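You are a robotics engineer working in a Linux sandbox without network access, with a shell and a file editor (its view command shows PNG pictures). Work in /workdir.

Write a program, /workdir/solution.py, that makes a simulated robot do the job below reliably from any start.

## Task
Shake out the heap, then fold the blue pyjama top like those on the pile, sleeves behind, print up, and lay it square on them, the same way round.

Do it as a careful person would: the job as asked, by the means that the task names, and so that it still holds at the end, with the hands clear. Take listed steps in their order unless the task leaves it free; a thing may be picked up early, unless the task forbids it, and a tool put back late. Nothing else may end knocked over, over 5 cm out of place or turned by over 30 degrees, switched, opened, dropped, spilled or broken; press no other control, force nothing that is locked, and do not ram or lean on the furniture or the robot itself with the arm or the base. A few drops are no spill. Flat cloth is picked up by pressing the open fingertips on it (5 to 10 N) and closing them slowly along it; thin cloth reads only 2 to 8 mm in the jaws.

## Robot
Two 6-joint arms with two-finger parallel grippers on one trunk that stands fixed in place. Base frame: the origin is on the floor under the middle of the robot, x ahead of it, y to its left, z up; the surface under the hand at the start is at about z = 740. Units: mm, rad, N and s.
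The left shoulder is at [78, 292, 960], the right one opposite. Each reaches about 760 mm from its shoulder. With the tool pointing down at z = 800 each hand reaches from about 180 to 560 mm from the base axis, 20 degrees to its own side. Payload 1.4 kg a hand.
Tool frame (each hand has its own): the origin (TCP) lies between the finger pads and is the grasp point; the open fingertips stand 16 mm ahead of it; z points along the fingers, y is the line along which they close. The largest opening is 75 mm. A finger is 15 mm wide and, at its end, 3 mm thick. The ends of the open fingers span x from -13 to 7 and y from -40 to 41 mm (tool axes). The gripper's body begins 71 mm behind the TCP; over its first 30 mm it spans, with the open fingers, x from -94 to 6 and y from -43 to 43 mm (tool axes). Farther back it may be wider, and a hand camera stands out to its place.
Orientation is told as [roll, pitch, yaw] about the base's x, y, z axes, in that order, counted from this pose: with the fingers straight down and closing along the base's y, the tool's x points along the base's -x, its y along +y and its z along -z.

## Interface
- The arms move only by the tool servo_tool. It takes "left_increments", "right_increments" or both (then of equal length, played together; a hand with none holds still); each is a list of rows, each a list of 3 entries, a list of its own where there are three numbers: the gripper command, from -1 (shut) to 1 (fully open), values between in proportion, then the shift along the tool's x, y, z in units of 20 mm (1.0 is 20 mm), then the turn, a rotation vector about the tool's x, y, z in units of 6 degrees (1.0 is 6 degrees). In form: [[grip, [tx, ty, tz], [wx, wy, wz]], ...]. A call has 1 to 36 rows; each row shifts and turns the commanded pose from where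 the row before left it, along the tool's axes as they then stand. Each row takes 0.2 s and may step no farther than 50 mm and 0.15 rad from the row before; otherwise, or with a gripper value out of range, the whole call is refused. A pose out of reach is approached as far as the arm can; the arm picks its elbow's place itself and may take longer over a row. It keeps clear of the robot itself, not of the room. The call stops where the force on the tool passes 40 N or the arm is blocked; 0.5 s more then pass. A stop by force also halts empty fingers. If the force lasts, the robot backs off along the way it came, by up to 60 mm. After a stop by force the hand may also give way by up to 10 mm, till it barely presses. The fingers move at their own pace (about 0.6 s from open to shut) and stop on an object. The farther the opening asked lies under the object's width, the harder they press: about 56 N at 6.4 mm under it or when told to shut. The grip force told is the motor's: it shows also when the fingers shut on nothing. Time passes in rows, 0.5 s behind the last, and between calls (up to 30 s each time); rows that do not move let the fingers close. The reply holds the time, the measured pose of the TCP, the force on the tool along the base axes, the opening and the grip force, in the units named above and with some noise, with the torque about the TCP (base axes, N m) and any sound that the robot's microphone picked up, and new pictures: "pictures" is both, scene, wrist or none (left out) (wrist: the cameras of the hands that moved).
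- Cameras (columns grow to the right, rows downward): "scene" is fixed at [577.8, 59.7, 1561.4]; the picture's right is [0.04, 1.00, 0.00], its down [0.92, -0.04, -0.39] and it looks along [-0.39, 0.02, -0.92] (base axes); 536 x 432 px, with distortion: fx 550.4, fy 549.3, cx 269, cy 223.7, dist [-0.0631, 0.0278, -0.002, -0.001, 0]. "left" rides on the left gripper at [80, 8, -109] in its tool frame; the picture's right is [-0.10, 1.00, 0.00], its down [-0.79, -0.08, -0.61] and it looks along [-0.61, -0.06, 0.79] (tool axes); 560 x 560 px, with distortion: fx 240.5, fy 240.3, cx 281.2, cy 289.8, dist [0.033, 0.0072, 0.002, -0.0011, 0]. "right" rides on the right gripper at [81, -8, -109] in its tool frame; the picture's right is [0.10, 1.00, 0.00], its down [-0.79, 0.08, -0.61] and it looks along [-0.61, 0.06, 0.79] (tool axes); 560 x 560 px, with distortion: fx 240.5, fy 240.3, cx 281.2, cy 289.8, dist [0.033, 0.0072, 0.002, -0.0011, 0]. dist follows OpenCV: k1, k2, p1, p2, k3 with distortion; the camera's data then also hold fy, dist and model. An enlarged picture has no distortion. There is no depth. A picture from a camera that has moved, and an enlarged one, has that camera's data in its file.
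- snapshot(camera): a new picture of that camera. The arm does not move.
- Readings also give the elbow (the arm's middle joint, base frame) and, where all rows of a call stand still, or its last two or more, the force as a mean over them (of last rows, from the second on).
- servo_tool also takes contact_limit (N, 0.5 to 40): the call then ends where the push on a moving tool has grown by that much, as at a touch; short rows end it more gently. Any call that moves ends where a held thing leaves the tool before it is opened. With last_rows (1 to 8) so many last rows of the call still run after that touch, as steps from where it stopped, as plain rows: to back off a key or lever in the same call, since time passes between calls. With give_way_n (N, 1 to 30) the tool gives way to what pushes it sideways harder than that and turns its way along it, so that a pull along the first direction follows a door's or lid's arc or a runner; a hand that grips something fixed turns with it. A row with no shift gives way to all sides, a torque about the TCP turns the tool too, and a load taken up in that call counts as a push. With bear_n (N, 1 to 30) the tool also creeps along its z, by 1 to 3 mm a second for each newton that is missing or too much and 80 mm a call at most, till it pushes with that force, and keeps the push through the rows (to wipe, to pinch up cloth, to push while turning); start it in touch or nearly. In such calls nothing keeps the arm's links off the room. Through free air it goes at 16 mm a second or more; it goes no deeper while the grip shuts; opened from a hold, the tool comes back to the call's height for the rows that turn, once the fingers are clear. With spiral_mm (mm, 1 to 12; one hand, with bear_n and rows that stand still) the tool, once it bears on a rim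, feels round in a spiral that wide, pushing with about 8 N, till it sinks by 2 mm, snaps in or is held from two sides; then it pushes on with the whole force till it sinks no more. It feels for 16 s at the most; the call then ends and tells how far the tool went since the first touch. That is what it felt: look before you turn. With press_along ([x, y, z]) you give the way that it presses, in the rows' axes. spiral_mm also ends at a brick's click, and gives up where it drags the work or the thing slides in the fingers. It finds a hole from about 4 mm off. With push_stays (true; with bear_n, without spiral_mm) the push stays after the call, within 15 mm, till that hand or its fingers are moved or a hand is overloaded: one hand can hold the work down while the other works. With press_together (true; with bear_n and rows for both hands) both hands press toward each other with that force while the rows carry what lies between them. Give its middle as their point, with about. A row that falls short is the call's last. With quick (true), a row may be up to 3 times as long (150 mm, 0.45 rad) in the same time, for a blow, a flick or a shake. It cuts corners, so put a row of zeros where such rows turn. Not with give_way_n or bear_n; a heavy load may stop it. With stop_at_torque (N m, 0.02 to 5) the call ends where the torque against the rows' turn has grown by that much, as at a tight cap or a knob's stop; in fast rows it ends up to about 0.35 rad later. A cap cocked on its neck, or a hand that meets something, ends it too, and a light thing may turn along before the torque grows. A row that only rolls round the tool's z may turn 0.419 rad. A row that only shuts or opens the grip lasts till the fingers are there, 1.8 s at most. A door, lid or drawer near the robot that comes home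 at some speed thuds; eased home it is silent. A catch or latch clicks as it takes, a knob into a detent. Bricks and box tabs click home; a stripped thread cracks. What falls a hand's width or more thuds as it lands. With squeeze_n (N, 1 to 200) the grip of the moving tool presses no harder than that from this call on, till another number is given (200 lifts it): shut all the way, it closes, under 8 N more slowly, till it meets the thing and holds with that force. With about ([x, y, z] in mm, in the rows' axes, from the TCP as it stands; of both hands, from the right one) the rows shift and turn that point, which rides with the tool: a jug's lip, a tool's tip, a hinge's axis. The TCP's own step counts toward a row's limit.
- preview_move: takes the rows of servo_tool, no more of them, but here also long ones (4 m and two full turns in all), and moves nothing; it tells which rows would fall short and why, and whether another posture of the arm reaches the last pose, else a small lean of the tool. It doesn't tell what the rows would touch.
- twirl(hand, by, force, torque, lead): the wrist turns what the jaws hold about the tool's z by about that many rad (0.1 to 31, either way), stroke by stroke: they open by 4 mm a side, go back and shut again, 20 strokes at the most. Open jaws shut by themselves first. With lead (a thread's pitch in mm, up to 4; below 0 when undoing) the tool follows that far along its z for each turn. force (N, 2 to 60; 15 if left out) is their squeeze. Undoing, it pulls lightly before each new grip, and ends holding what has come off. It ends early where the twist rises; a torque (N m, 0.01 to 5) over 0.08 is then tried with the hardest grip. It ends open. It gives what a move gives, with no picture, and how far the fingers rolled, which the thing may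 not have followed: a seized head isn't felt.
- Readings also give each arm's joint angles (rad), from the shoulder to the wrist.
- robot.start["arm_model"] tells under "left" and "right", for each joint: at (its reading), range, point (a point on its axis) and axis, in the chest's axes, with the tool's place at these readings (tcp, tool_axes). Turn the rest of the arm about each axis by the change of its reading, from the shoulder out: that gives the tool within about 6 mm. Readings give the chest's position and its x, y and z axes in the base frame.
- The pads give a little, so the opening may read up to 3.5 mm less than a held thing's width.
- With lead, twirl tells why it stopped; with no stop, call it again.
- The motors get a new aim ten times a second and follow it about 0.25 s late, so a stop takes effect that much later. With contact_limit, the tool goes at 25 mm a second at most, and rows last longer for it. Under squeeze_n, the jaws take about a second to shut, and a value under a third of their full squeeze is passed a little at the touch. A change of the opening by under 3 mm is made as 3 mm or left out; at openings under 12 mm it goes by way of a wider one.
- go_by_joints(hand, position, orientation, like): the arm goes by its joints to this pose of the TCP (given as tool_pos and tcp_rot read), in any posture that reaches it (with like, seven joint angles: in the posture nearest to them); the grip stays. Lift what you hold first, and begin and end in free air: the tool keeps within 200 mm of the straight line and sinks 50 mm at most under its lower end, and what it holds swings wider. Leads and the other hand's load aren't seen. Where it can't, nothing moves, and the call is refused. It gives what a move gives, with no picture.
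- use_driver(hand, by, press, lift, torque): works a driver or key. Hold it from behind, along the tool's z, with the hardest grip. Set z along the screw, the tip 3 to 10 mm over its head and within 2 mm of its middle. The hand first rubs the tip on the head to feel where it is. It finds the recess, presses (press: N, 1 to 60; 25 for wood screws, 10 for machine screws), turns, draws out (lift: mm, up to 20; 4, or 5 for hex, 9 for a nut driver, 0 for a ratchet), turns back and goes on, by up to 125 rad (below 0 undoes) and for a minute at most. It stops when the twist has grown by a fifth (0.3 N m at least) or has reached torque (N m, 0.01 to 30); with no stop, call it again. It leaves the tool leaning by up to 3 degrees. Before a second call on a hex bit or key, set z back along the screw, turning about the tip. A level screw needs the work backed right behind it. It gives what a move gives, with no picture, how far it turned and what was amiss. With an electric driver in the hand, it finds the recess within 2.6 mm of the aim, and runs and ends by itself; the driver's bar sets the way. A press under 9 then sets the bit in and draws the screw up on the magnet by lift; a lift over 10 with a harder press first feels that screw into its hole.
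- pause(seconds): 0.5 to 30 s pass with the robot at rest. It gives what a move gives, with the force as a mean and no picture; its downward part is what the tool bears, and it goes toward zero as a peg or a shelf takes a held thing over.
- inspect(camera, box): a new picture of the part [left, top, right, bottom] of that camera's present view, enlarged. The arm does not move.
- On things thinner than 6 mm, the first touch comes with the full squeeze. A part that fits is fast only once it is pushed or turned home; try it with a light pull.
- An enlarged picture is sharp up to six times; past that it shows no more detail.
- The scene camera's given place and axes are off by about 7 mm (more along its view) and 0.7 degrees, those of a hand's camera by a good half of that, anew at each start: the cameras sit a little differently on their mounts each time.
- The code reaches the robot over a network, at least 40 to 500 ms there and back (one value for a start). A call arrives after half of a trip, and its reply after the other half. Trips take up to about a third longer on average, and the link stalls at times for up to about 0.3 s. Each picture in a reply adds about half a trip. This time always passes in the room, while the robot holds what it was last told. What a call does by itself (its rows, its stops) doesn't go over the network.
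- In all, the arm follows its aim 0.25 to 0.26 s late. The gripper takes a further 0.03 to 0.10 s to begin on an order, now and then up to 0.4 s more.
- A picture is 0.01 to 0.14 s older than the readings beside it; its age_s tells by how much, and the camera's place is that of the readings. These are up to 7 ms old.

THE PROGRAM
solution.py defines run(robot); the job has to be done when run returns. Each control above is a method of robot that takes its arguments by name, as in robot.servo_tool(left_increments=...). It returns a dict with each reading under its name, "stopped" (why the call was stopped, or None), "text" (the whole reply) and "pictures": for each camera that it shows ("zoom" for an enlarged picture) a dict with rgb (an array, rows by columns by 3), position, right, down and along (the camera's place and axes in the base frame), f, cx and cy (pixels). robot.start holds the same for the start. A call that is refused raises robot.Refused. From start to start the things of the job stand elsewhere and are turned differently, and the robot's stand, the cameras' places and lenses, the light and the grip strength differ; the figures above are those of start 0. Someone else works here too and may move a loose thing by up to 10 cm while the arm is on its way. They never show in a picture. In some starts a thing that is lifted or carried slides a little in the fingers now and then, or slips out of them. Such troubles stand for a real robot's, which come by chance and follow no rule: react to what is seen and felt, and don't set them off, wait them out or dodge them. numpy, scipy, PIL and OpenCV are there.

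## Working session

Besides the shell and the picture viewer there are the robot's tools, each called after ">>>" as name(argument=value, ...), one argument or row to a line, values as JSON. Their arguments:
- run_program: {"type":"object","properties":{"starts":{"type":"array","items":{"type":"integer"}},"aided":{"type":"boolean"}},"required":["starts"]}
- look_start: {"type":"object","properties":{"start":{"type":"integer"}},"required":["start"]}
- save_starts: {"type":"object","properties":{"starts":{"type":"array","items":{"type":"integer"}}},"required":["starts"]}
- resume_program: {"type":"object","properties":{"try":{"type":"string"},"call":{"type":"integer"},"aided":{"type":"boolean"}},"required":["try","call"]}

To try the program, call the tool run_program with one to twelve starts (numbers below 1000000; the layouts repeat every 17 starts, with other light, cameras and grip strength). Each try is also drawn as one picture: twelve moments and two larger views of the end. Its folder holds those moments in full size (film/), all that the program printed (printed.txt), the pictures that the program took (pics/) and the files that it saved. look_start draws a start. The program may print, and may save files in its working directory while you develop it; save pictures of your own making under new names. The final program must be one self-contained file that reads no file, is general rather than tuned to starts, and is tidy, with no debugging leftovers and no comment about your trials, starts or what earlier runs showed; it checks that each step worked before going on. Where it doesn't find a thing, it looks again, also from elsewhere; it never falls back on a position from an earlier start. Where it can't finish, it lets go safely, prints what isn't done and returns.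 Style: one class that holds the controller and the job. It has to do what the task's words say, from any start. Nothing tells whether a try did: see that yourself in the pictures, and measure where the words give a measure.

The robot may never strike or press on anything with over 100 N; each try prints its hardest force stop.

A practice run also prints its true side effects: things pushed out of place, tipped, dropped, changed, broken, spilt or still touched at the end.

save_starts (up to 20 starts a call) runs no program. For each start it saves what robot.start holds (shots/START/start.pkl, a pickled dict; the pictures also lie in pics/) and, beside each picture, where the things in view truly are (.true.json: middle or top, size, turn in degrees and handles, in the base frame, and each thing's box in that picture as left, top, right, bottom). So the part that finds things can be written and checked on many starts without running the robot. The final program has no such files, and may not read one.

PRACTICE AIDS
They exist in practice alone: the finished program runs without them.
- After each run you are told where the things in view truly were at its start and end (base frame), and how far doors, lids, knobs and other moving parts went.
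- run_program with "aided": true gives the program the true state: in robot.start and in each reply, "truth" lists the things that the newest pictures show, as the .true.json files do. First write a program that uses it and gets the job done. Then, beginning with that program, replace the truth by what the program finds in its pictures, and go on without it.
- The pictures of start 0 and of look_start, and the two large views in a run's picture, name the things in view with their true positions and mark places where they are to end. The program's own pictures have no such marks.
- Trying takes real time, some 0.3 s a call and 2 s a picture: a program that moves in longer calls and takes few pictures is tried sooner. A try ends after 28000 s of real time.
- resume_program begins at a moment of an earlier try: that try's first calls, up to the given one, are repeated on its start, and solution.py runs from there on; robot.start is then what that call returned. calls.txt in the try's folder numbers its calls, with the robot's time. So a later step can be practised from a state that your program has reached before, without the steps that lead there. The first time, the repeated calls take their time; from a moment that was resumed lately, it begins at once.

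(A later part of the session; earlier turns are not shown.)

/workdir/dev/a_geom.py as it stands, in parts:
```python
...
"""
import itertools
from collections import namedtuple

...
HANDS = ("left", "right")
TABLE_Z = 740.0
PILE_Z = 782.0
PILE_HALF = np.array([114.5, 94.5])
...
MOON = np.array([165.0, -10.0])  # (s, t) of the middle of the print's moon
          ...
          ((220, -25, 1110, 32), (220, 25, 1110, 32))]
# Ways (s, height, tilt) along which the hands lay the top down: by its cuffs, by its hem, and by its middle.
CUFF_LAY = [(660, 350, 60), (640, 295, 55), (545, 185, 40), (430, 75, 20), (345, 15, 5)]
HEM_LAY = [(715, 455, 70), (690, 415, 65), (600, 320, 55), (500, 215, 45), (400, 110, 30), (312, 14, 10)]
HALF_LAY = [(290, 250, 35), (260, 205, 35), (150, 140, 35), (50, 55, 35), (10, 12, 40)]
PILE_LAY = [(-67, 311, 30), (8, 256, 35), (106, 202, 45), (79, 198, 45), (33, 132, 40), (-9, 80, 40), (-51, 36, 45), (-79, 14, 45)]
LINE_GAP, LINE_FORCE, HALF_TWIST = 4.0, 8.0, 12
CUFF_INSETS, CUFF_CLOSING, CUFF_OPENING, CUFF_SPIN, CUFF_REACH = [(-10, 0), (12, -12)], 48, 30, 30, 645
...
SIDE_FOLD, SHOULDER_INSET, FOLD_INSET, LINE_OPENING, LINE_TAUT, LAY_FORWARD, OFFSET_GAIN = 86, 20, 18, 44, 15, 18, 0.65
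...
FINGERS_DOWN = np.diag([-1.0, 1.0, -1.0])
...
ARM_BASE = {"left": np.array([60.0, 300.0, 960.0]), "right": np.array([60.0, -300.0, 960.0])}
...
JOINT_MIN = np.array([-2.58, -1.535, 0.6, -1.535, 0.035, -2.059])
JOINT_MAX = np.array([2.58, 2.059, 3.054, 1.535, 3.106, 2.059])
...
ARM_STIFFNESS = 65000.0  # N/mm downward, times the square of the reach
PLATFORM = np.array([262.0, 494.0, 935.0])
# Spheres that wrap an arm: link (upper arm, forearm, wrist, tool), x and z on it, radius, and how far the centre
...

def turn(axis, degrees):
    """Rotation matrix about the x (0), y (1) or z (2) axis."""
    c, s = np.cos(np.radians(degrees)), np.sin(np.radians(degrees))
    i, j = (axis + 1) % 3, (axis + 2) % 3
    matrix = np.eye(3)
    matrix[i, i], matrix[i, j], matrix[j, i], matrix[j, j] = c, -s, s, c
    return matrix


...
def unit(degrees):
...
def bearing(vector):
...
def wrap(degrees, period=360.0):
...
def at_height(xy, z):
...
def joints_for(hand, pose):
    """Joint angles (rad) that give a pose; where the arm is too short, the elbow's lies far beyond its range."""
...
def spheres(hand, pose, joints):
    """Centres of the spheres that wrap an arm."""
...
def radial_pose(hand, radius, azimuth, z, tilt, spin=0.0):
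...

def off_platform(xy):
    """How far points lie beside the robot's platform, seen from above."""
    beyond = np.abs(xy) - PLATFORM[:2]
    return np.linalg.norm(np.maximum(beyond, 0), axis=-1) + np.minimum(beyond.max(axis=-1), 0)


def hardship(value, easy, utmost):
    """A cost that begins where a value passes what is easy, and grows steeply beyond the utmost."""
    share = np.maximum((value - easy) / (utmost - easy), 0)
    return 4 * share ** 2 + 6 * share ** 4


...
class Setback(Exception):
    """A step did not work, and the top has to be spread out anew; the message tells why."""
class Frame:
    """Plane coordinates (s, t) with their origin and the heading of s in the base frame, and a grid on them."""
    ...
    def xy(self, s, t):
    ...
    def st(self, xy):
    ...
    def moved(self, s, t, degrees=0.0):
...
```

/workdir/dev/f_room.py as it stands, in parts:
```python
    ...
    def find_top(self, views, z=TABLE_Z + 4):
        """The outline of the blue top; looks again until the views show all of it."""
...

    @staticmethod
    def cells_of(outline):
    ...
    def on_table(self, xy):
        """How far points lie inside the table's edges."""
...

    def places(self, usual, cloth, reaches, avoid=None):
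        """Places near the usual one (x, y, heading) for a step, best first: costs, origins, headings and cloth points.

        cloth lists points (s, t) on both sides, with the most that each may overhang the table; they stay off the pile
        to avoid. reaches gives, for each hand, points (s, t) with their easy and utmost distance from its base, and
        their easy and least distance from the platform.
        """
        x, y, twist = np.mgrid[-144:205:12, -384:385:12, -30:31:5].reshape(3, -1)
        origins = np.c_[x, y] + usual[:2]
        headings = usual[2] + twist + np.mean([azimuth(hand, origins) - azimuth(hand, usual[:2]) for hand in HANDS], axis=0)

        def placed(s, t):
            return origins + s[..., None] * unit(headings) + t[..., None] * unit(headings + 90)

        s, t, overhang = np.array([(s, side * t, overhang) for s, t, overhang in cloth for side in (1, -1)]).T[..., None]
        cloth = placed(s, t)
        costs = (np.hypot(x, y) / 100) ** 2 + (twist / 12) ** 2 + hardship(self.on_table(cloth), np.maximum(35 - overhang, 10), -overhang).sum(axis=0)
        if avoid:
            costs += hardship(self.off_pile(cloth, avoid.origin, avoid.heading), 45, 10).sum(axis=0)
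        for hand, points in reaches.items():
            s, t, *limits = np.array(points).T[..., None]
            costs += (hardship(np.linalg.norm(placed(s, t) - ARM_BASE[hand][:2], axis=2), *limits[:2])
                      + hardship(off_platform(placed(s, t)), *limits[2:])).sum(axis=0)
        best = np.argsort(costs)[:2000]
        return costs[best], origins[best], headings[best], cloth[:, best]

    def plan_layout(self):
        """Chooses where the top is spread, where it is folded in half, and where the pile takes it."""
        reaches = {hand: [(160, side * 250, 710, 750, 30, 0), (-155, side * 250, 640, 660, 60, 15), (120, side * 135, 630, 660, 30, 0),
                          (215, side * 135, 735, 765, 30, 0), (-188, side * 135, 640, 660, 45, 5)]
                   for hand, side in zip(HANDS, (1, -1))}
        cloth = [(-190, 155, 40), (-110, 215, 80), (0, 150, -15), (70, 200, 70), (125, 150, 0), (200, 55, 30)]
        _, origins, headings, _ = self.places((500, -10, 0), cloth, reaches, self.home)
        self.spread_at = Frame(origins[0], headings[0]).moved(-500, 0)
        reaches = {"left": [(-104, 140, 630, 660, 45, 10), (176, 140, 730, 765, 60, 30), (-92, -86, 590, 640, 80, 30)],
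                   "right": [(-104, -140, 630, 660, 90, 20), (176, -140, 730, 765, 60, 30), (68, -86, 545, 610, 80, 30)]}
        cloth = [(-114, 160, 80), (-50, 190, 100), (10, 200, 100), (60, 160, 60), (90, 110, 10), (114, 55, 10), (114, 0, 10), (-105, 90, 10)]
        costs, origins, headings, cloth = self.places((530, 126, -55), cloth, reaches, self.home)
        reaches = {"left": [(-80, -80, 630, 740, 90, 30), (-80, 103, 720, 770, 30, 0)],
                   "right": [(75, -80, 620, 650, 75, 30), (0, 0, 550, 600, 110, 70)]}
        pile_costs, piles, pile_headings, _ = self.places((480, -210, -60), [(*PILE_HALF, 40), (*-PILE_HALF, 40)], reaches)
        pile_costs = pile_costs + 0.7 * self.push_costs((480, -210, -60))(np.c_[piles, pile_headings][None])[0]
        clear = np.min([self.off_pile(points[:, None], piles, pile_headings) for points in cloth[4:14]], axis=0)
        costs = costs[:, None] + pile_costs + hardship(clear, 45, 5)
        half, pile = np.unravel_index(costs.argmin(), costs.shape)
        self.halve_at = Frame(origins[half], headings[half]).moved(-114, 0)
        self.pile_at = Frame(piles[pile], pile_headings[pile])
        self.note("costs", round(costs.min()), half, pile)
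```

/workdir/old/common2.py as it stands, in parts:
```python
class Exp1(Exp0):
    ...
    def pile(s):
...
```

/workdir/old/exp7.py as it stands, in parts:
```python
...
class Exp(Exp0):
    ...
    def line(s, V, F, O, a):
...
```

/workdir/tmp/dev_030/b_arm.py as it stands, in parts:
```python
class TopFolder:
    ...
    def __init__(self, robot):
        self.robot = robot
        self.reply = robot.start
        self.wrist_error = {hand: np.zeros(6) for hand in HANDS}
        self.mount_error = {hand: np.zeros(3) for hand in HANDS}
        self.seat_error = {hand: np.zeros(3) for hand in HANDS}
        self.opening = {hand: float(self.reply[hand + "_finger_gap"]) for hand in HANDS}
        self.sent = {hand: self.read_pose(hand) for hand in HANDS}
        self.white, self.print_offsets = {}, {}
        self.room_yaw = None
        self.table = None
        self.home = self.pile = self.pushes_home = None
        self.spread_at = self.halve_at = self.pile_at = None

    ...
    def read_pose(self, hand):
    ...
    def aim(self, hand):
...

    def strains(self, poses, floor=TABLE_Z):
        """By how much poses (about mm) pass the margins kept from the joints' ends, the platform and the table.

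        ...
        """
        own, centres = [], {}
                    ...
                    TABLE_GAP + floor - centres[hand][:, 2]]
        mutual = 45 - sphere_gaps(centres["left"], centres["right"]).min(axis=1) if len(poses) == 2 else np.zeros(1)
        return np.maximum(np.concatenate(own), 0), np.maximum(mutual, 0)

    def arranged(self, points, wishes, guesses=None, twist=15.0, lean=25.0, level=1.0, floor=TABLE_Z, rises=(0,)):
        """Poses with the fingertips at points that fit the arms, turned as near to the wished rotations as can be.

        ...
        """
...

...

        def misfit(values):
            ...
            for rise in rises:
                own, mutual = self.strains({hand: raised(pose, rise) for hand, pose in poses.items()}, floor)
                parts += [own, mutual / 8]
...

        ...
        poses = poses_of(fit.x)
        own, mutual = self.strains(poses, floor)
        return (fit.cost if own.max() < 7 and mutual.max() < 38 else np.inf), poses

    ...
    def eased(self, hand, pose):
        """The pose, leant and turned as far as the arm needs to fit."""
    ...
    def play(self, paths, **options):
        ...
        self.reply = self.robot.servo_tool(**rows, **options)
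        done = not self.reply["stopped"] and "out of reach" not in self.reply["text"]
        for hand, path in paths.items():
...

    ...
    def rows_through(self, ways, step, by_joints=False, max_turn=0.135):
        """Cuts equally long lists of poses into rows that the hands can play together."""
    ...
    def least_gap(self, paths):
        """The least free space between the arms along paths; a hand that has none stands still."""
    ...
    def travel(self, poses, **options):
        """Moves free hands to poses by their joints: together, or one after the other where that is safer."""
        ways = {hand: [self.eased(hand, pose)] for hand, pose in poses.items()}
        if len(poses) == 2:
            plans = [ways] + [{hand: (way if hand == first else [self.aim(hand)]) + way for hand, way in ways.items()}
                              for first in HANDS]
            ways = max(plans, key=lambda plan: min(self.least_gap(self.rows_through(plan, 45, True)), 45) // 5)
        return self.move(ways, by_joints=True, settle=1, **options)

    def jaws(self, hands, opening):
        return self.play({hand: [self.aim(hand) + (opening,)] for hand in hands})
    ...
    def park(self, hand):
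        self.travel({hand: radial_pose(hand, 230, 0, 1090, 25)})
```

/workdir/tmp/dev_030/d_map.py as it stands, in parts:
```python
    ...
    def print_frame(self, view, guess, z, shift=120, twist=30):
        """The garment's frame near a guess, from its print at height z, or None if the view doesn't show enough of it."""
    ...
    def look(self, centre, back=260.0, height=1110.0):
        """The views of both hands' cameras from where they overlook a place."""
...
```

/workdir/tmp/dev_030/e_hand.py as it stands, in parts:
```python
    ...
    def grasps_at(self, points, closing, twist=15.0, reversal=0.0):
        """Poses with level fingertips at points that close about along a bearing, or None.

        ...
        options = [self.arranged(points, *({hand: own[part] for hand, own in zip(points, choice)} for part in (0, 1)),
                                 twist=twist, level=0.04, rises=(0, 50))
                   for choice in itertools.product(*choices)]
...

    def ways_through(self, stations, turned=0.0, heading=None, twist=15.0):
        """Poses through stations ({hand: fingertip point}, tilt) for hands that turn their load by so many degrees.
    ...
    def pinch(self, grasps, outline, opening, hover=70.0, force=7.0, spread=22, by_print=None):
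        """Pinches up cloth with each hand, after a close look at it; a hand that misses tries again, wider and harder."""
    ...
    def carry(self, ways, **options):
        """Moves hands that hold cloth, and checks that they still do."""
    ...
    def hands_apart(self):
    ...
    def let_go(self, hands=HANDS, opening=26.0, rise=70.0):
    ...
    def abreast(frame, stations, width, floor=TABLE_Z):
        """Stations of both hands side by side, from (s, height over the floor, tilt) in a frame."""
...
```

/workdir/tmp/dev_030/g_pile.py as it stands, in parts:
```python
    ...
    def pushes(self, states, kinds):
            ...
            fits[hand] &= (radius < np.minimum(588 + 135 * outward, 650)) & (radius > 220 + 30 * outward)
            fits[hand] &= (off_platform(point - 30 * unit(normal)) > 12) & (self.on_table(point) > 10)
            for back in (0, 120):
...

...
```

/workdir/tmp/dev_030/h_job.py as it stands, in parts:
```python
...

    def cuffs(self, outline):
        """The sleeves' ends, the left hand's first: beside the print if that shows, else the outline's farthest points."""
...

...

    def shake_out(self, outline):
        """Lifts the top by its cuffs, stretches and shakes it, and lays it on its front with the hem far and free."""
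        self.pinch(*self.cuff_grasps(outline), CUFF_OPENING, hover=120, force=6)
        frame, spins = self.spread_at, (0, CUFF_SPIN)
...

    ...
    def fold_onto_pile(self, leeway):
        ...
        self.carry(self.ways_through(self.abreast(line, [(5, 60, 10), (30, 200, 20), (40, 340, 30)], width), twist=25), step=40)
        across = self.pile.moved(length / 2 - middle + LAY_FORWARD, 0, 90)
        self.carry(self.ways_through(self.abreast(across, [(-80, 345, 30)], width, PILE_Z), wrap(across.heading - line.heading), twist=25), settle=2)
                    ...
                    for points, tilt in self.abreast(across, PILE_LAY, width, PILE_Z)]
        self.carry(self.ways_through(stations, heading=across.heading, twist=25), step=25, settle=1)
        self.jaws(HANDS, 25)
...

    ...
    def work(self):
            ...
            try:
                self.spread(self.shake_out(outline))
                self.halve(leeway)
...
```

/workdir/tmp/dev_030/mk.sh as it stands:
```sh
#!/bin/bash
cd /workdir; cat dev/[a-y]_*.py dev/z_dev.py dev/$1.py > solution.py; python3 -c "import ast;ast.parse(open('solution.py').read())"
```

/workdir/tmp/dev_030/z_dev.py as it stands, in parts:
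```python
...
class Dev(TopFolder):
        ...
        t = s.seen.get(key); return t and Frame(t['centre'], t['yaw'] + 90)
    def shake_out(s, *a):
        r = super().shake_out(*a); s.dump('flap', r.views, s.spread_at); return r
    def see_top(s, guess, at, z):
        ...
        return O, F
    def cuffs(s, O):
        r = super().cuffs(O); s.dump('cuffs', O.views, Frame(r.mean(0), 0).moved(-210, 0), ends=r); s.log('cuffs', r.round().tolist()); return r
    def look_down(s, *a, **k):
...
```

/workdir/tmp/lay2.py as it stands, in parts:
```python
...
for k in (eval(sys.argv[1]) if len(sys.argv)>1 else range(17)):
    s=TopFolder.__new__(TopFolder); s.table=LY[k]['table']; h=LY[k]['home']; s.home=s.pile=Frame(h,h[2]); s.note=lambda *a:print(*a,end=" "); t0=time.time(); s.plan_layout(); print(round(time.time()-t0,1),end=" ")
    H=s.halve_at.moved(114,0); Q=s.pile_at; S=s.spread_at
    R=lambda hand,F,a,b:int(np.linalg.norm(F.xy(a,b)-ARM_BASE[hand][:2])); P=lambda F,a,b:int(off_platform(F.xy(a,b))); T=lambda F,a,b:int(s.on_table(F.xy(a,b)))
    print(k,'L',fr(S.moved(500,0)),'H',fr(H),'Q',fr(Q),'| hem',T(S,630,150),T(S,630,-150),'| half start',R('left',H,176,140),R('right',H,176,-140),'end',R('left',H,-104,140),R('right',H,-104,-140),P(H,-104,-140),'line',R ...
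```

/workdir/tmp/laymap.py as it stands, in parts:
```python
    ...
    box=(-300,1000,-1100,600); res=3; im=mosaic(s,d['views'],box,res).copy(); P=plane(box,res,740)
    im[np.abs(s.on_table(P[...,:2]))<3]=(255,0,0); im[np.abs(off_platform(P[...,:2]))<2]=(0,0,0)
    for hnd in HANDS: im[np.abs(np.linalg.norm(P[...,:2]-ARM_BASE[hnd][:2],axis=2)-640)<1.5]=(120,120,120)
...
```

```bash
cd /workdir && export OMP_NUM_THREADS=1; cat > dev/ed.py <<'E'
def sub(f,a,b,c=1):
    f='/workdir/dev/'+f; s=open(f).read(); assert s.count(a)>=1,(f,a); open(f,'w').write(s.replace(a,b) if c==0 else s.replace(a,b,c))
def cut(f,a,b,new):
    f='/workdir/dev/'+f; s=open(f).read(); i=s.index(a); j=s.index(b,i) if b else len(s); open(f,'w').write(s[:i]+new+s[j:])
E
python3 - <<'E'
exec(open('/workdir/dev/ed.py').read())
cut('a_geom.py','PLATFORM = ','def turn(','''BODY = np.array([165.0, 432.0, 850.0])  # the front, side and top of the box that the robot stands on
KEEP_OUT = np.array([262.0, 494.0])  # fingertips near the table hardly get inside this box round the robot
# Spheres that wrap an arm: link (upper arm, forearm, wrist, tool), x and z on it, radius, and how far the centre
# stays from the robot's body and from the table.
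SPHERE_LINK, SPHERE_X, SPHERE_Z, SPHERE_RADIUS, BODY_GAP, TABLE_GAP = np.array([
    [0, 190, 0, 40, 60, 0], [0, 266, 0, 55, 60, 0], [1, 68, 43, 52, 60, 50], [1, 122, 34, 38, 60, 50],
    [1, 184, 12, 33, 60, 50], [1, 256, 0, 42, 60, 60], [2, 0, -78, 38, 55, 60], [2, 50, -82, 35, 55, 40],
    [2, 90, -88, 29, 55, 40], [3, -44, -130, 42, 65, 60], [3, -44, -90, 52, 80, 55], [3, -28, -55, 42, 74, 38],
    [3, -10, -25, 26, 54, 15], [3, 0, 0, 20, 44, -99], [3, 25, -115, 18, 34, 25], [3, 80, -109, 22, 34, 26]]).T


''')
cut('a_geom.py','def off_platform','def hardship','''def off_box(points, half):
    """How far points lie outside a box round the origin."""
    beyond = np.abs(points) - half
    return np.linalg.norm(np.maximum(beyond, 0), axis=-1) + np.minimum(beyond.max(axis=-1), 0)


''')
sub('a_geom.py','HALF_LAY = [(290, 250, 35), (260, 205, 35), (150, 140, 35), (50, 55, 35), (10, 12, 40)]','HALF_LAY = [(290, 250, 35), (275, 190, 35), (180, 160, 35), (100, 105, 35), (45, 50, 40), (10, 12, 45)]\nLAY_SHEAR, LAY_REST = 0.09, 6')
sub('f_room.py','off_platform(placed(s, t))','off_box(placed(s, t), KEEP_OUT)')
sub('f_room.py','least distance from the platform','least distance from the box to keep out of')
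sub('g_pile.py','off_platform(point - 30 * unit(normal))','off_box(point - 30 * unit(normal), KEEP_OUT)')
cut('b_arm.py','    def strains(','        mutual = 45','''    def strains(self, poses, pile=None):
        """By how much poses (about mm) pass the margins kept from the joints' ends, the robot, the table and a pile.

        The second result tells how far the two arms come inside the margin between them.
        """
        own, centres = [], {}
        for hand, pose in poses.items():
            joints = joints_for(hand, pose)
            centres[hand] = places = spheres(hand, pose, joints)
            joints = joints - self.wrist_error[hand]
            below = TABLE_GAP + TABLE_Z - places[:, 2]
            own += [(0.1 - np.minimum(joints - JOINT_MIN, JOINT_MAX - joints)) * 120, BODY_GAP - off_box(places, BODY),
                    105 - np.linalg.norm(places - ARM_BASE[hand], axis=1), below]
            if pile:
                own.append(np.minimum(below + PILE_Z - TABLE_Z, SPHERE_RADIUS - off_box(pile.st(places), PILE_HALF)))
''')
sub('b_arm.py','level=1.0, floor=TABLE_Z, rises','level=1.0, pile=None, rises')
sub('b_arm.py','poses.items()}, floor)','poses.items()}, pile)')
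sub('b_arm.py','self.strains(poses, floor)','self.strains(poses, pile)')
sub('e_hand.py','twist=twist, level=0.04, rises','twist=twist, level=0.04, pile=self.pile, rises')
cut('b_arm.py','        done = not self.reply["stopped"] and','    @staticmethod','''        self.sent.update(ends)
        for hand, path in paths.items():
            self.opening[hand] = path[-1][2]
            if self.reply["stopped"] or hand + " hand out of reach" in self.reply["text"]:
                self.sent[hand] = self.read_pose(hand)
                self.adrift.add(hand)
        return not self.reply["stopped"] and all(np.linalg.norm(self.sent[hand][0] - ends[hand][0]) < 25 for hand in paths)

    def regain(self, hand):
        """Sets a hand's commanded pose anew, which is known only roughly once a move has been cut short."""
        position, rotation = self.sent[hand]
        with contextlib.suppress(self.robot.Refused):
            self.reply = self.robot.go_by_joints(
                hand=hand, position=position.tolist(), like=list(self.reply[hand + "_joint angles"]),
                orientation=Rotation.from_matrix(rotation @ FINGERS_DOWN).as_euler("xyz").tolist())
            self.adrift.remove(hand)

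''')
sub('a_geom.py','import itertools\n','import contextlib\nimport itertools\n')
sub('b_arm.py','        self.white, self.print_offsets','        self.adrift = set()\n        self.white, self.print_offsets')
sub('b_arm.py','''        ways = {hand: [self.eased(hand, pose)] for hand, pose in poses.items()}
        if len(poses) == 2:''','''        for hand in self.adrift & set(poses):
            if self.sent[hand][0][2] > TABLE_Z + 80:
                self.regain(hand)
        ways = {hand: [self.eased(hand, pose)] for hand, pose in poses.items()}
        if len(poses) == 2:''')
cut('h_job.py','    def cuffs(','    def shake_out','''    def cuffs(self, outline, heaped):
        """The sleeves' ends, the left hand's first.

        They lie beside the print if that shows, else at a heap's two ends, else about where the hands last laid them.
        """
        cells = self.cells_of(outline)
        hull = cv2.convexHull(cells.astype(np.float32))[:, 0].astype(float)
        guess = Frame(cells.mean(axis=0), self.spread_at.heading + 160).moved(*-MOON)
        top = np.ptp(hull, axis=0).max() > 300 and self.print_frame(outline.views[-1], guess, outline.z, 130, 80)
        if top or not heaped:
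            s, t = (top or self.spread_at.moved(CUFF_LAY[-1][0] + 105, 0, 180)).st(hull).T
            return hull[[np.argmax(side * t - 0.5 * np.abs(s - 105)) for side in (-1, 1)]]
        apart = np.linalg.norm(hull[:, None] - hull, axis=2)
        ends = hull[list(np.unravel_index(apart.argmax(), apart.shape))]
        return ends[np.argsort(ends @ unit(-55))]

    def draw_closer(self, outline, point, goal):
        """Draws the cloth at a point, or as near to it as a hand reaches, some way toward a goal."""
        near, far = sorted(HANDS, key=lambda hand: np.linalg.norm(point - ARM_BASE[hand][:2]))
        cells = self.cells_of(outline._replace(mask=ndimage.binary_erosion(outline.mask, iterations=4)))
        beyond = np.maximum(np.linalg.norm(cells - ARM_BASE[near][:2], axis=1) - CUFF_REACH + 15, 0) + np.maximum(10 - self.on_table(cells), 0)
        point = cells[np.argmin(np.linalg.norm(cells - point, axis=1) + 10 * beyond)]
        self.park(far)
        self.pinch(self.grasps_at({near: at_height(point, TABLE_Z + 3)}, bearing(point - cells.mean(axis=0)) + CUFF_CLOSING, 30),
                   outline, 30, hover=120)
        goal = point + np.clip(np.linalg.norm(point - ARM_BASE[far][:2]) - 580, 60, 190) * unit(bearing(goal - point))
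        self.carry(self.ways_through([({near: at_height(point, TABLE_Z + 28)}, 15), ({near: at_height(goal, TABLE_Z + 14)}, 15)], twist=40), step=25)
        self.let_go([near], rise=110)

    def cuff_grasps(self, outline, heaped):
        """Grasps at the cuffs; a cuff that its hand cannot reach is first drawn closer."""
        for _ in range(4):
            ends = self.cuffs(outline, heaped)
            axis = bearing(ends[0] - ends[1])
            points = {hand: at_height(Frame(end, axis).xy(*inset), TABLE_Z + 3) for hand, end, inset in zip(HANDS, ends, CUFF_INSETS)}
            lacks = {hand: max(np.linalg.norm((point - ARM_BASE[hand])[:2]) - CUFF_REACH, -self.on_table(point[:2]))
                     for hand, point in points.items()}
            worse = max(HANDS, key=lacks.get)
            grasps = lacks[worse] < 0 and self.grasps_at(points, axis + CUFF_CLOSING, 20)
            if grasps:
                return grasps, outline
            self.draw_closer(outline, points[worse][:2], self.spread_at.xy(450, 130 if worse == "left" else -130))
            outline = self.find_top(self.look(ends.mean(axis=0)))
        raise Setback("the top cannot be reached as it lies")

''')
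sub('h_job.py','def shake_out(self, outline):','def shake_out(self, outline, heaped):')
sub('h_job.py','self.cuff_grasps(outline)','self.cuff_grasps(outline, heaped)')
sub('h_job.py','self.shake_out(outline))','self.shake_out(outline, heaped=leeway == 1))')
sub('z_dev.py','''def cuffs(s, O):
        r = super().cuffs(O)''','''def cuffs(s, O, *a):
        r = super().cuffs(O, *a)''')
sub('z_dev.py','''def shake_out(s, *a):
        r = super().shake_out(*a)''','''def shake_out(s, *a, **k):
        r = super().shake_out(*a, **k)''')
cut('h_job.py','        across = self.pile.moved(length','        self.carry(self.ways_through(stations','''        if self.reply["right_finger_gap"] < LINE_GAP - 0.4:
            self.note("THIN", self.reply["right_finger_gap"])
        across = self.pile.moved(length / 2 - middle + LAY_FORWARD, 0, 90)
        # Hanging, the top leans toward its fold, so the hands stay toward the collar by a share of their height.
        stations = [({hand: point + offsets[hand] + at_height(LAY_SHEAR * (point[2] - PILE_Z) * unit(self.pile.heading), 0)
                      for hand, point in points.items()}, tilt)
                    for points, tilt in self.abreast(across, [(-80, 345, 30)] + PILE_LAY, width, PILE_Z)]
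        self.carry(self.ways_through(stations[:1], wrap(across.heading - line.heading), twist=25), step=35, settle=LAY_REST)
        self.note("line width", ends, round(width), round(self.hands_apart()))
''')
sub('h_job.py','self.carry(self.ways_through(stations, heading=across.heading','self.carry(self.ways_through(stations[1:], heading=across.heading')
E
sed -i 's/off_platform(F.xy(a,b))/off_box(F.xy(a,b),KEEP_OUT)/' tmp/lay2.py; sed -i 's/off_platform(P\[...,:2\])/off_box(P[...,:2],KEEP_OUT)/; s/s.plan_layout()/s.note=lambda *a:0; s.plan_layout()/' tmp/laymap.py; grep -n "off_platform\|PLATFORM" dev/[a-z]_*.py tmp/pushsim.py
cat > dev/exp16.py <<'E'
PUSH = True
class Exp(Dev):
    def return_pile(s, covered):
        if PUSH or not covered: super().return_pile(covered)
VAR = {}
E
bash dev/mk.sh exp16; (python3 tmp/poses.py 1 halve,fold_onto_pile,spread > tmp/p1.txt 2>&1 &  python3 tmp/poses.py 9 halve,fold_onto_pile > tmp/p9.txt 2>&1; wait); cat tmp/p1.txt tmp/p9.txt
```

```text
spread t 39
   l [ 509. -128.  895.] tilt 39 to  -29 close   31 slope  22 | r [ 538. -383.  892.] tilt 24 to   -9 close   26 slope  20 | 96
   l [ 410. -139. 1145.] tilt 61 to  -26 close   36 slope  40 | r [ 439. -394. 1142.] tilt 34 to    4 close   29 slope  31 | 118
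spread t 42
   l [ 409. -129. 1226.] tilt 76 to  -21 close   57 slope  40 | r [ 440. -404. 1223.] tilt 49 to    3 close   43 slope  41 | 143
spread t 44
   l [ 662. -100. 1203.] tilt 105 to  -23 close   75 slope  28 | r [ 693. -375. 1200.] tilt 76 to    0 close   74 slope  50 | 163
   l [ 637. -103. 1163.] tilt 94 to  -14 close   77 slope  26 | r [ 668. -378. 1160.] tilt 71 to    1 close   69 slope  47 | 152
   l [ 548. -113. 1068.] tilt 70 to   -7 close   75 slope  22 | r [ 579. -388. 1065.] tilt 59 to    1 close   61 slope  40 | 144
   l [ 449. -125.  961.] tilt 49 to   -3 close   70 slope  19 | r [ 479. -399.  959.] tilt 45 to    1 close   55 slope  31 | 140
   l [ 349. -136.  854.] tilt 30 to   -0 close   63 slope  15 | r [ 380. -411.  853.] tilt 29 to    1 close   49 slope  21 | 115
   l [ 262. -146.  754.] tilt  3 to    5 close   55 slope   2 | r [ 293. -421.  755.] tilt 11 to    0 close   44 slope   8 | 116
halve t 63
   l [ 446. -118.  843.] tilt 22 to  -55 close   12 slope   9 | r [ 474. -407.  840.] tilt 11 to   -7 close  169 slope -11 | 133
   l [ 446. -118.  944.] tilt 30 to  -52 close   14 slope  13 | r [ 474. -407.  940.] tilt 20 to  -15 close  170 slope -20 | 139
   l [ 446. -118. 1035.] tilt 41 to  -52 close   15 slope  18 | r [ 474. -407. 1030.] tilt 25 to  -15 close  170 slope -25 | 157
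halve t 66
   l [ 661. -142.  991.] tilt 68 to  -46 close  -35 slope  67 | r [ 449. -342.  992.] tilt 31 to  -42 close  116 slope -29 | 123
   l [ 650. -131.  931.] tilt 58 to  -46 close  -35 slope  58 | r [ 439. -331.  931.] tilt 31 to  -44 close  115 slope -29 | 105
   l [585. -62. 901.] tilt 34 to  -48 close  -35 slope  33 | r [ 373. -262.  901.] tilt 31 to  -44 close  115 slope -29 | 70
   l [530.  -4. 846.] tilt 31 to  -48 close  -35 slope  30 | r [ 319. -204.  846.] tilt 31 to  -44 close  115 slope -29 | 59
   l [493.  36. 791.] tilt 35 to  -48 close  -34 slope  34 | r [ 281. -164.  791.] tilt 33 to  -47 close  114 slope -31 | 57
   l [469.  62. 754.] tilt 43 to  -57 close  -33 slope  41 | r [ 257. -138.  753.] tilt 17 to  -88 close  114 slope -16 | 45
fold_onto_pile t 129
   l [302. -92. 804.] tilt 26 to  -52 close   43 slope  -3 | r [ 408. -204.  802.] tilt 15 to   99 close -147 slope  -6 | 44
   l [320. -75. 945.] tilt 32 to  -55 close   43 slope  -5 | r [ 426. -187.  941.] tilt 18 to   60 close -145 slope -16 | 44
   l [ 327.  -68. 1085.] tilt 37 to  -55 close   43 slope  -6 | r [ 433. -180. 1080.] tilt 25 to   35 close -143 slope -25 | 45
fold_onto_pile t 132
   l [ 341. -338. 1136.] tilt 81 to  -67 close   24 slope  -6 | r [ 375. -489. 1129.] tilt 25 to  -41 close -178 slope -19 | 53
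fold_onto_pile t 136
   l [ 353. -332. 1102.] tilt 77 to  -52 close   38 slope  -1 | r [ 387. -483. 1093.] tilt 24 to    0 close  175 slope -24 | 77
   l [ 425. -311. 1047.] tilt 73 to  -50 close   40 slope  -0 | r [ 459. -462. 1038.] tilt 24 to    2 close  175 slope -24 | 73
   l [ 520. -285.  993.] tilt 78 to  -41 close   47 slope   7 | r [ 554. -436.  985.] tilt 38 to   13 close  177 slope -37 | 78
   l [ 493. -290.  989.] tilt 75 to  -40 close   48 slope   7 | r [ 527. -441.  981.] tilt 38 to   13 close  177 slope -37 | 74
   l [ 447. -295.  922.] tilt 65 to  -37 close   48 slope   9 | r [ 481. -445.  915.] tilt 37 to   14 close  178 slope -36 | 64
   l [ 405. -299.  869.] tilt 58 to  -38 close   42 slope  16 | r [ 439. -450.  863.] tilt 35 to   14 close  179 slope -34 | 57
   l [ 363. -305.  825.] tilt 54 to  -36 close   42 slope  17 | r [ 397. -455.  819.] tilt 36 to   13 close  174 slope -35 | 45
   l [ 335. -309.  803.] tilt 53 to  -36 close   41 slope  17 | r [ 369. -460.  798.] tilt 36 to   16 close  168 slope -32 | 44
fold_onto_pile t 143
   l [ 310. -265.  897.] tilt 43 to  -38 close   37 slope  13 | r [ 359. -494.  894.] tilt 28 to    8 close  166 slope -26 | 82
1 t 288 gap [ 11. 126.] pushes 10 []
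halve t 76
   l [563. 226. 840.] tilt 11 to   -4 close  170 slope -11 | r [525. -54. 842.] tilt 13 to   38 close  169 slope  -9 | 102
   l [563. 226. 940.] tilt 20 to   -8 close  170 slope -20 | r [525. -54. 942.] tilt 22 to   33 close  167 slope -15 | 113
   l [ 563.  226. 1030.] tilt 25 to   -9 close  170 slope -25 | r [ 525.  -54. 1033.] tilt 31 to   33 close  166 slope -22 | 124
halve t 79
   l [725. 141. 993.] tilt 56 to  -20 close  127 slope -51 | r [498. -28. 993.] tilt 32 to   -2 close  128 slope -22 | 96
   l [716. 153. 932.] tilt 50 to  -25 close  125 slope -46 | r [489. -16. 933.] tilt 32 to  -16 close  120 slope -24 | 89
   l [659. 230. 901.] tilt 39 to  -37 close  124 slope -38 | r [432.  61. 903.] tilt 34 to  -13 close  118 slope -24 | 74
   l [611. 294. 845.] tilt 32 to  -50 close  124 slope -32 | r [384. 125. 849.] tilt 32 to   -5 close  118 slope -19 | 45
   l [578. 338. 790.] tilt 35 to  -53 close  124 slope -34 | r [351. 169. 794.] tilt 35 to   -1 close  117 slope -18 | 63
   l [557. 366. 752.] tilt 39 to  -53 close  123 slope -39 | r [331. 197. 757.] tilt 38 to    4 close  117 slope -17 | 70
fold_onto_pile t 132
   l [377. 235. 803.] tilt 19 to  -38 close   53 slope  -0 | r [469. 112. 804.] tilt 25 to   79 close -177 slope  -7 | 44
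   l [398. 250. 943.] tilt 18 to  -32 close   53 slope   2 | r [489. 127. 945.] tilt 37 to   62 close  180 slope -19 | 45
   l [ 406.  256. 1083.] tilt 21 to  -15 close   55 slope   8 | r [ 497.  133. 1084.] tilt 53 to   51 close  179 slope -39 | 45
fold_onto_pile t 134
   l [ 459. -125. 1130.] tilt 95 to   -0 close  103 slope  70 | r [ 587. -209. 1131.] tilt 52 to   51 close -177 slope -40 | 55
fold_onto_pile t 138
   l [ 464. -112. 1097.] tilt 91 to   14 close  107 slope  67 | r [ 592. -197. 1097.] tilt 52 to   45 close  179 slope -42 | 44
   l [ 501.  -47. 1044.] tilt 88 to   19 close  106 slope  52 | r [ 629. -131. 1043.] tilt 50 to   55 close  177 slope -33 | 44
   l [551.  38. 990.] tilt 83 to   22 close  105 slope  48 | r [679. -47. 989.] tilt 58 to   57 close  174 slope -37 | 44
   l [536.  15. 986.] tilt 83 to   23 close  105 slope  46 | r [664. -69. 986.] tilt 56 to   60 close  176 slope -33 | 44
   l [505. -20. 920.] tilt 73 to   30 close  104 slope  43 | r [ 633. -104.  919.] tilt 51 to   60 close  177 slope -29 | 49
   l [478. -52. 869.] tilt 59 to   27 close  100 slope  25 | r [ 606. -137.  867.] tilt 44 to   60 close  177 slope -23 | 48
   l [452. -85. 825.] tilt 52 to   25 close  107 slope  11 | r [ 580. -170.  823.] tilt 43 to   61 close  174 slope -20 | 45
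   l [ 435. -107.  802.] tilt 45 to   23 close  114 slope  -1 | r [ 563. -192.  802.] tilt 43 to   63 close  172 slope -17 | 45
fold_onto_pile t 145
   l [390. -99. 895.] tilt 12 to  -15 close  112 slope  -8 | r [ 579. -227.  895.] tilt 12 to   35 close  172 slope  -9 | 48
9 t 217 gap [ 33. 128.] pushes 4 []
```

```bash
cd /workdir && export OMP_NUM_THREADS=1; python3 - <<'E'
exec(open('/workdir/dev/ed.py').read())
sub('f_room.py','''        costs = (np.hypot(x, y) / 100) ** 2 + (twist / 12) ** 2 + hardship(self.on_table(cloth), np.maximum(35 - overhang, 10), -overhang).sum(axis=0)
''','''        costs = (np.hypot(x, y) / 100) ** 2 + (twist / 12) ** 2 + hardship(twist, 0, 15)
        costs += hardship(self.on_table(cloth), np.maximum(35 - overhang, 10), -overhang).sum(axis=0)
''')
cut('b_arm.py','            plans = [ways] +','            ways = max(plans','''            plans = [ways]
            for first, second in (HANDS, HANDS[::-1]):
                here, there = {hand: [self.aim(hand)] for hand in HANDS}, [radial_pose(second, *PARKED)]
                plans += [{first: ways[first] * 2, second: here[second] + ways[second]},
                          {first: here[first] + ways[first] * 2, second: there * 2 + ways[second]}]
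''')
sub('b_arm.py','''            ways = max(plans, key=lambda plan: min(self.least_gap(self.rows_through(plan, 45, True)), 45) // 5)''','''            ways = max(plans, key=lambda plan: min(self.least_gap(self.rows_through(plan, 45, True)), 45) - 6 * len(plan["left"]))''')
sub('b_arm.py','radial_pose(hand, 230, 0, 1090, 25)','radial_pose(hand, *PARKED)')
sub('a_geom.py','# Ways (s, height','PARKED = (230, 0, 1090, 25)\n# Ways (s, height')
E
bash dev/mk.sh exp16; python3 tmp/lay2.py '[1,9]' & python3 tmp/poses.py 9 fold_onto_pile; wait; (python3 dev/fake.py 1 & python3 dev/fake.py 16; wait)
```

```text
fold_onto_pile t 130
   l [380. 256. 803.] tilt 18 to  -44 close   53 slope  -3 | r [463. 127. 804.] tilt 26 to   77 close -178 slope  -7 | 47
   l [401. 269. 943.] tilt 18 to  -33 close   54 slope   1 | r [484. 140. 945.] tilt 38 to   61 close  178 slope -19 | 49
   l [ 410.  275. 1083.] tilt 21 to  -13 close   55 slope   8 | r [ 493.  145. 1085.] tilt 54 to   52 close  177 slope -38 | 51
fold_onto_pile t 133
   l [ 419.  -97. 1134.] tilt 52 to  -31 close   67 slope -10 | r [ 532. -201. 1130.] tilt 38 to   43 close -174 slope -32 | 70
fold_onto_pile t 137
   l [ 425.  -86. 1099.] tilt 46 to  -25 close   71 slope  -6 | r [ 538. -190. 1096.] tilt 37 to   44 close -174 slope -31 | 63
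   l [ 472.  -27. 1044.] tilt 39 to  -10 close   77 slope   2 | r [ 585. -131. 1041.] tilt 37 to   48 close -176 slope -28 | 45
   l [535.  48. 989.] tilt 39 to   12 close   83 slope  15 | r [648. -56. 989.] tilt 51 to   56 close  176 slope -31 | 44
   l [517.  29. 985.] tilt 39 to   12 close   83 slope  15 | r [630. -75. 985.] tilt 51 to   57 close  176 slope -30 | 45
   l [481.  -1. 918.] tilt 31 to    9 close   79 slope  12 | r [ 594. -105.  920.] tilt 47 to   62 close  176 slope -24 | 44
   l [449. -29. 866.] tilt 37 to   17 close   78 slope  20 | r [ 562. -133.  868.] tilt 41 to   74 close  176 slope -10 | 44
   l [418. -57. 822.] tilt 46 to   28 close   78 slope  34 | r [ 531. -161.  824.] tilt 40 to   69 close  172 slope -10 | 45
   l [397. -76. 800.] tilt 45 to   27 close   78 slope  33 | r [ 510. -180.  802.] tilt 42 to   68 close  171 slope -11 | 45
fold_onto_pile t 144
   l [357. -66. 894.] tilt 12 to  -25 close   75 slope  -2 | r [ 525. -219.  895.] tilt 11 to   39 close  170 slope  -7 | 45
9 t 219 gap [ 35. 129.] pushes 4 []
costs 110 1 1641 22.2 1 L (452, -238, -2) H (434, -114, -62) Q (420, -390, -79) | hem -11 210 | half start 767 336 end 515 291 0 line 452 341 52 128 tbl -76 0 -37 | pile 680 741 64 93
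costs 16 370 106 14.2 9 L (548, 86, -7) H (506, 210, -57) Q (516, -78, -43) | hem 268 196 | half start 678 511 end 512 588 69 line 329 577 121 208 tbl 231 309 154 | pile 513 528 140 254
16 t 238 gap [ 20. 122.] pushes 6 []
1 t 253 gap [  4. 126.] pushes 7 []
```

```bash
cd /workdir && export OMP_NUM_THREADS=1; python3 - <<'E'
exec(open('/workdir/dev/ed.py').read())
sub('f_room.py',' + (twist / 12) ** 2 + hardship(twist, 0, 15)',' + (twist / 12) ** 2 + hardship(twist, 0, most_twist)')
sub('f_room.py','def places(self, usual, cloth, reaches, avoid=None):','def places(self, usual, most_twist, cloth, reaches, avoid=None):')
sub('f_room.py','self.places((500, -10, 0), cloth','self.places((500, -10, 0), 60, cloth')
sub('f_room.py','self.places((530, 126, -55), cloth','self.places((530, 126, -55), 35, cloth')
sub('f_room.py','self.places((480, -210, -60), [','self.places((480, -210, -60), 15, [')
E
bash dev/mk.sh exp16; python3 tmp/lay2.py '[1]' & python3 dev/fake.py 1; wait; grep -v "^push\|^pile\|^heights" tmp/dry_start1/log.txt | cut -c1-150 | sed -n 38,100p
```

```text
costs 87 3 1687 19.0 1 L (464, -262, 6) H (434, -126, -53) Q (432, -390, -78) | hem 0 191 | half start 763 372 end 495 263 -2 line 475 353 47 144 tbl -56 22 -9 | pile 686 746 75 106
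1 t 253 gap [  6. 124.] pushes 7 []
t 56.2 real 21 [''] | l [ 312  -35 1110] e[0 0 0] F[ 0  1 -1] g26.0 | r [ 259 -281 1110] e[0 0 0] F[0 0 0] g26.0
FLAT 186 s 0.0 410.0 sides [-152.7  152.8]
t 59.1 real 21 [''] | l [ 445 -121  829] e[0 0 0] F[ 0  1 -1] g44.0 | r [ 471 -401  829] e[0 0 0] F[0 0 0] g44.0
shift left [0. 0.] [0. 0.] 1.0
shift right [0. 0.] [0. 0.] 1.0
t 60.4 real 21 [''] | l [ 444 -114  781] e[0 0 0] F[ 0  1 -1] g44.0 | r [ 471 -405  781] e[0 0 0] F[0 0 0] g44.0
t 61.7 real 21 [''] | l [ 444 -114  747] e[0 0 0] F[ 0  1 -1] g44.0 | r [ 471 -405  747] e[0 0 0] F[0 0 0] g44.0
t 62.8 real 21 [''] | l [ 444 -114  717] e[0 0 0] F[ 0  1 -1] g3 | r [ 471 -405  728] e[0 0 0] F[0 0 0] g3
t 65.3 real 21 [''] | l [ 440 -107 1046] e[0 0 0] F[ 0  1 -1] g3 | r [ 467 -409 1045] e[0 0 0] F[0 0 0] g3
t 66.2 real 21 [''] | l [ 440 -107 1046] e[0 0 0] F[ 0  1 -1] g3 | r [ 467 -409 1045] e[0 0 0] F[0 0 0] g3
mid width 266 291 291
t 69.1 real 22 [''] | l [ 649 -165  994] e[0 0 0] F[ 0  1 -1] g3 | r [ 416 -349 1005] e[0 0 0] F[0 0 0] g3
t 73.2 real 22 [''] | l [485  57 765] e[0 0 0] F[ 0  1 -1] g3 | r [ 253 -127  769] e[0 0 0] F[0 0 0] g3
t 73.9 real 22 [''] | l [485  57 765] e[0 0 0] F[ 0  1 -1] g26.0 | r [ 253 -127  769] e[0 0 0] F[0 0 0] g26.0
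t 75.4 real 22 [''] | l [487  49 840] e[0 0 0] F[ 0  1 -1] g26.0 | r [ 250 -133  840] e[0 0 0] F[0 0 0] g26.0
t 78.3 real 22 [''] | l [ 259   74 1110] e[0 0 0] F[ 0  1 -1] g26.0 | r [ 240 -213 1110] e[0 0 0] F[0 0 0] g26.0
HALF L 226 skew -0.0 packet [   0. -220.] [226. 220.] body 0.0
t 80.4 real 22 [''] | l [ 290  300 1090] e[0 0 0] F[ 0  1 -1] g26.0
t 85.7 real 22 [''] | r [ -54 -724 1043] e[0 0 0] F[0 0 0] g26.0
t 87.4 real 22 [''] | r [ -77 -796  849] e[0 0 0] F[0 0 0] g75.0
t 88.5 real 22 [''] | r [ -77 -797  804] e[0 0 0] F[0 0 0] g75.0
t 89.8 real 22 [''] | r [ -77 -797  763] e[0 0 0] F[0 0 0] g75.0
t 94.3 real 22 [''] | r [ 285 -696  762] e[0 0 0] F[0 0 0] g75.0
t 99.0 real 22 [''] | r [ 453 -369  762] e[0 0 0] F[0 0 0] g75.0
t 99.9 real 22 [''] | r [ 453 -369  762] e[0 0 0] F[0 0 0] g75.0
t 101.2 real 22 [''] | r [ 453 -369  832] e[0 0 0] F[0 0 0] g75.0
t 104.3 real 22 [''] | r [ 388 -379 1024] e[0 0 0] F[0 0 0] g75.0
t 105.8 real 22 [''] | r [ 290 -300 1090] e[0 0 0] F[0 0 0] g75.0
t 109.1 real 22 [''] | l [ 294 -134 1081] e[0 0 0] F[ 0  1 -1] g26.0
left offset [0. 0.]
t 110.8 real 22 [''] | l [ 259   74 1110] e[0 0 0] F[ 0  1 -1] g26.0 | r [ 240 -213 1110] e[0 0 0] F[0 0 0] g75.0
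HALF L 226 skew -0.0 packet [   0. -220.] [226. 220.] body 0.0
t 114.3 real 23 [''] | l [303 -96 830] e[0 0 0] F[ 0  1 -1] g44.0 | r [ 405 -231  830] e[0 0 0] F[0 0 0] g44.0
shift left [0. 0.] [0. 0.] 1.0
shift right [0. 0.] [0. 0.] 1.0
t 115.6 real 23 [''] | l [299 -91 782] e[0 0 0] F[ 0  1 -1] g44.0 | r [ 407 -235  782] e[0 0 0] F[0 0 0] g44.0
t 116.9 real 23 [''] | l [299 -91 748] e[0 0 0] F[ 0  1 -1] g44.0 | r [ 407 -235  748] e[0 0 0] F[0 0 0] g44.0
t 118.0 real 23 [''] | l [299 -91 722] e[0 0 0] F[ 0  1 -1] g3 | r [ 407 -235  733] e[0 0 0] F[0 0 0] g3
thin 3
t 118.7 real 23 [''] | r [ 407 -235  733] e[0 0 0] F[0 0 0] g44.0
t 119.4 real 23 [''] | r [ 407 -235  763] e[0 0 0] F[0 0 0] g44.0
t 120.5 real 23 [''] | r [ 400 -225  782] e[0 0 0] F[0 0 0] g44.0
t 121.8 real 23 [''] | r [ 400 -225  748] e[0 0 0] F[0 0 0] g44.0
t 122.9 real 23 [''] | r [ 400 -225  731] e[0 0 0] F[0 0 0] g3
thin 3
t 123.6 real 23 [''] | r [ 400 -225  731] e[0 0 0] F[0 0 0] g44.0
t 124.3 real 23 [''] | r [ 400 -225  761] e[0 0 0] F[0 0 0] g44.0
t 125.4 real 23 [''] | r [ 393 -216  782] e[0 0 0] F[0 0 0] g44.0
t 126.7 real 23 [''] | r [ 393 -216  748] e[0 0 0] F[0 0 0] g44.0
t 127.8 real 23 [''] | r [ 393 -216  732] e[0 0 0] F[0 0 0] g3
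t 130.5 real 23 [''] | l [ 326  -59 1096] e[0 0 0] F[ 0  1 -1] g3 | r [ 422 -198 1095] e[0 0 0] F[0 0 0] g3
THIN 3
t 134.0 real 23 [''] | l [ 339 -333 1135] e[0 0 0] F[ 0  1 -1] g3 | r [ 368 -496 1146] e[0 0 0] F[0 0 0] g3
line width {'right': 79.65355829720386, 'left': 207.66970460524252} 154 154
t 139.7 real 24 [''] | l [ 327 -308  810] e[0 0 0] F[ 0  1 -1] g3 | r [ 358 -475  810] e[0 0 0] F[0 0 0] g3
t 140.4 real 24 [''] | l [ 327 -308  810] e[0 0 0] F[ 0  1 -1] g25.0 | r [ 358 -475  810] e[0 0 0] F[0 0 0] g25.0
t 141.3 real 24 [''] | l [ 310 -292  828] e[0 0 0] F[ 0  1 -1] g25.0 | r [ 341 -478  835] e[0 0 0] F[0 0 0] g25.0
t 142.4 real 24 [''] | l [ 305 -264  905] e[0 0 0] F[ 0  1 -1] g25.0 | r [ 349 -506  907] e[0 0 0] F[0 0 0] g25.0
t 146.9 real 24 [''] | l [ 290  300 1090] e[0 0 0] F[ 0  1 -1] g25.0
t 150.2 real 24 [''] | r [ 388 -379 1024] e[0 0 0] F[0 0 0] g25.0
RESULT [-174. -122.] [24. 60.] area 21976
t 151.1 real 24 [''] | l [ 290  300 1090] e[0 0 0] F[ 0  1 -1] g25.0
t 152.0 real 33 [''] | r [ 388 -379 1024] e[0 0 0] F[0 0 0] g25.0
```

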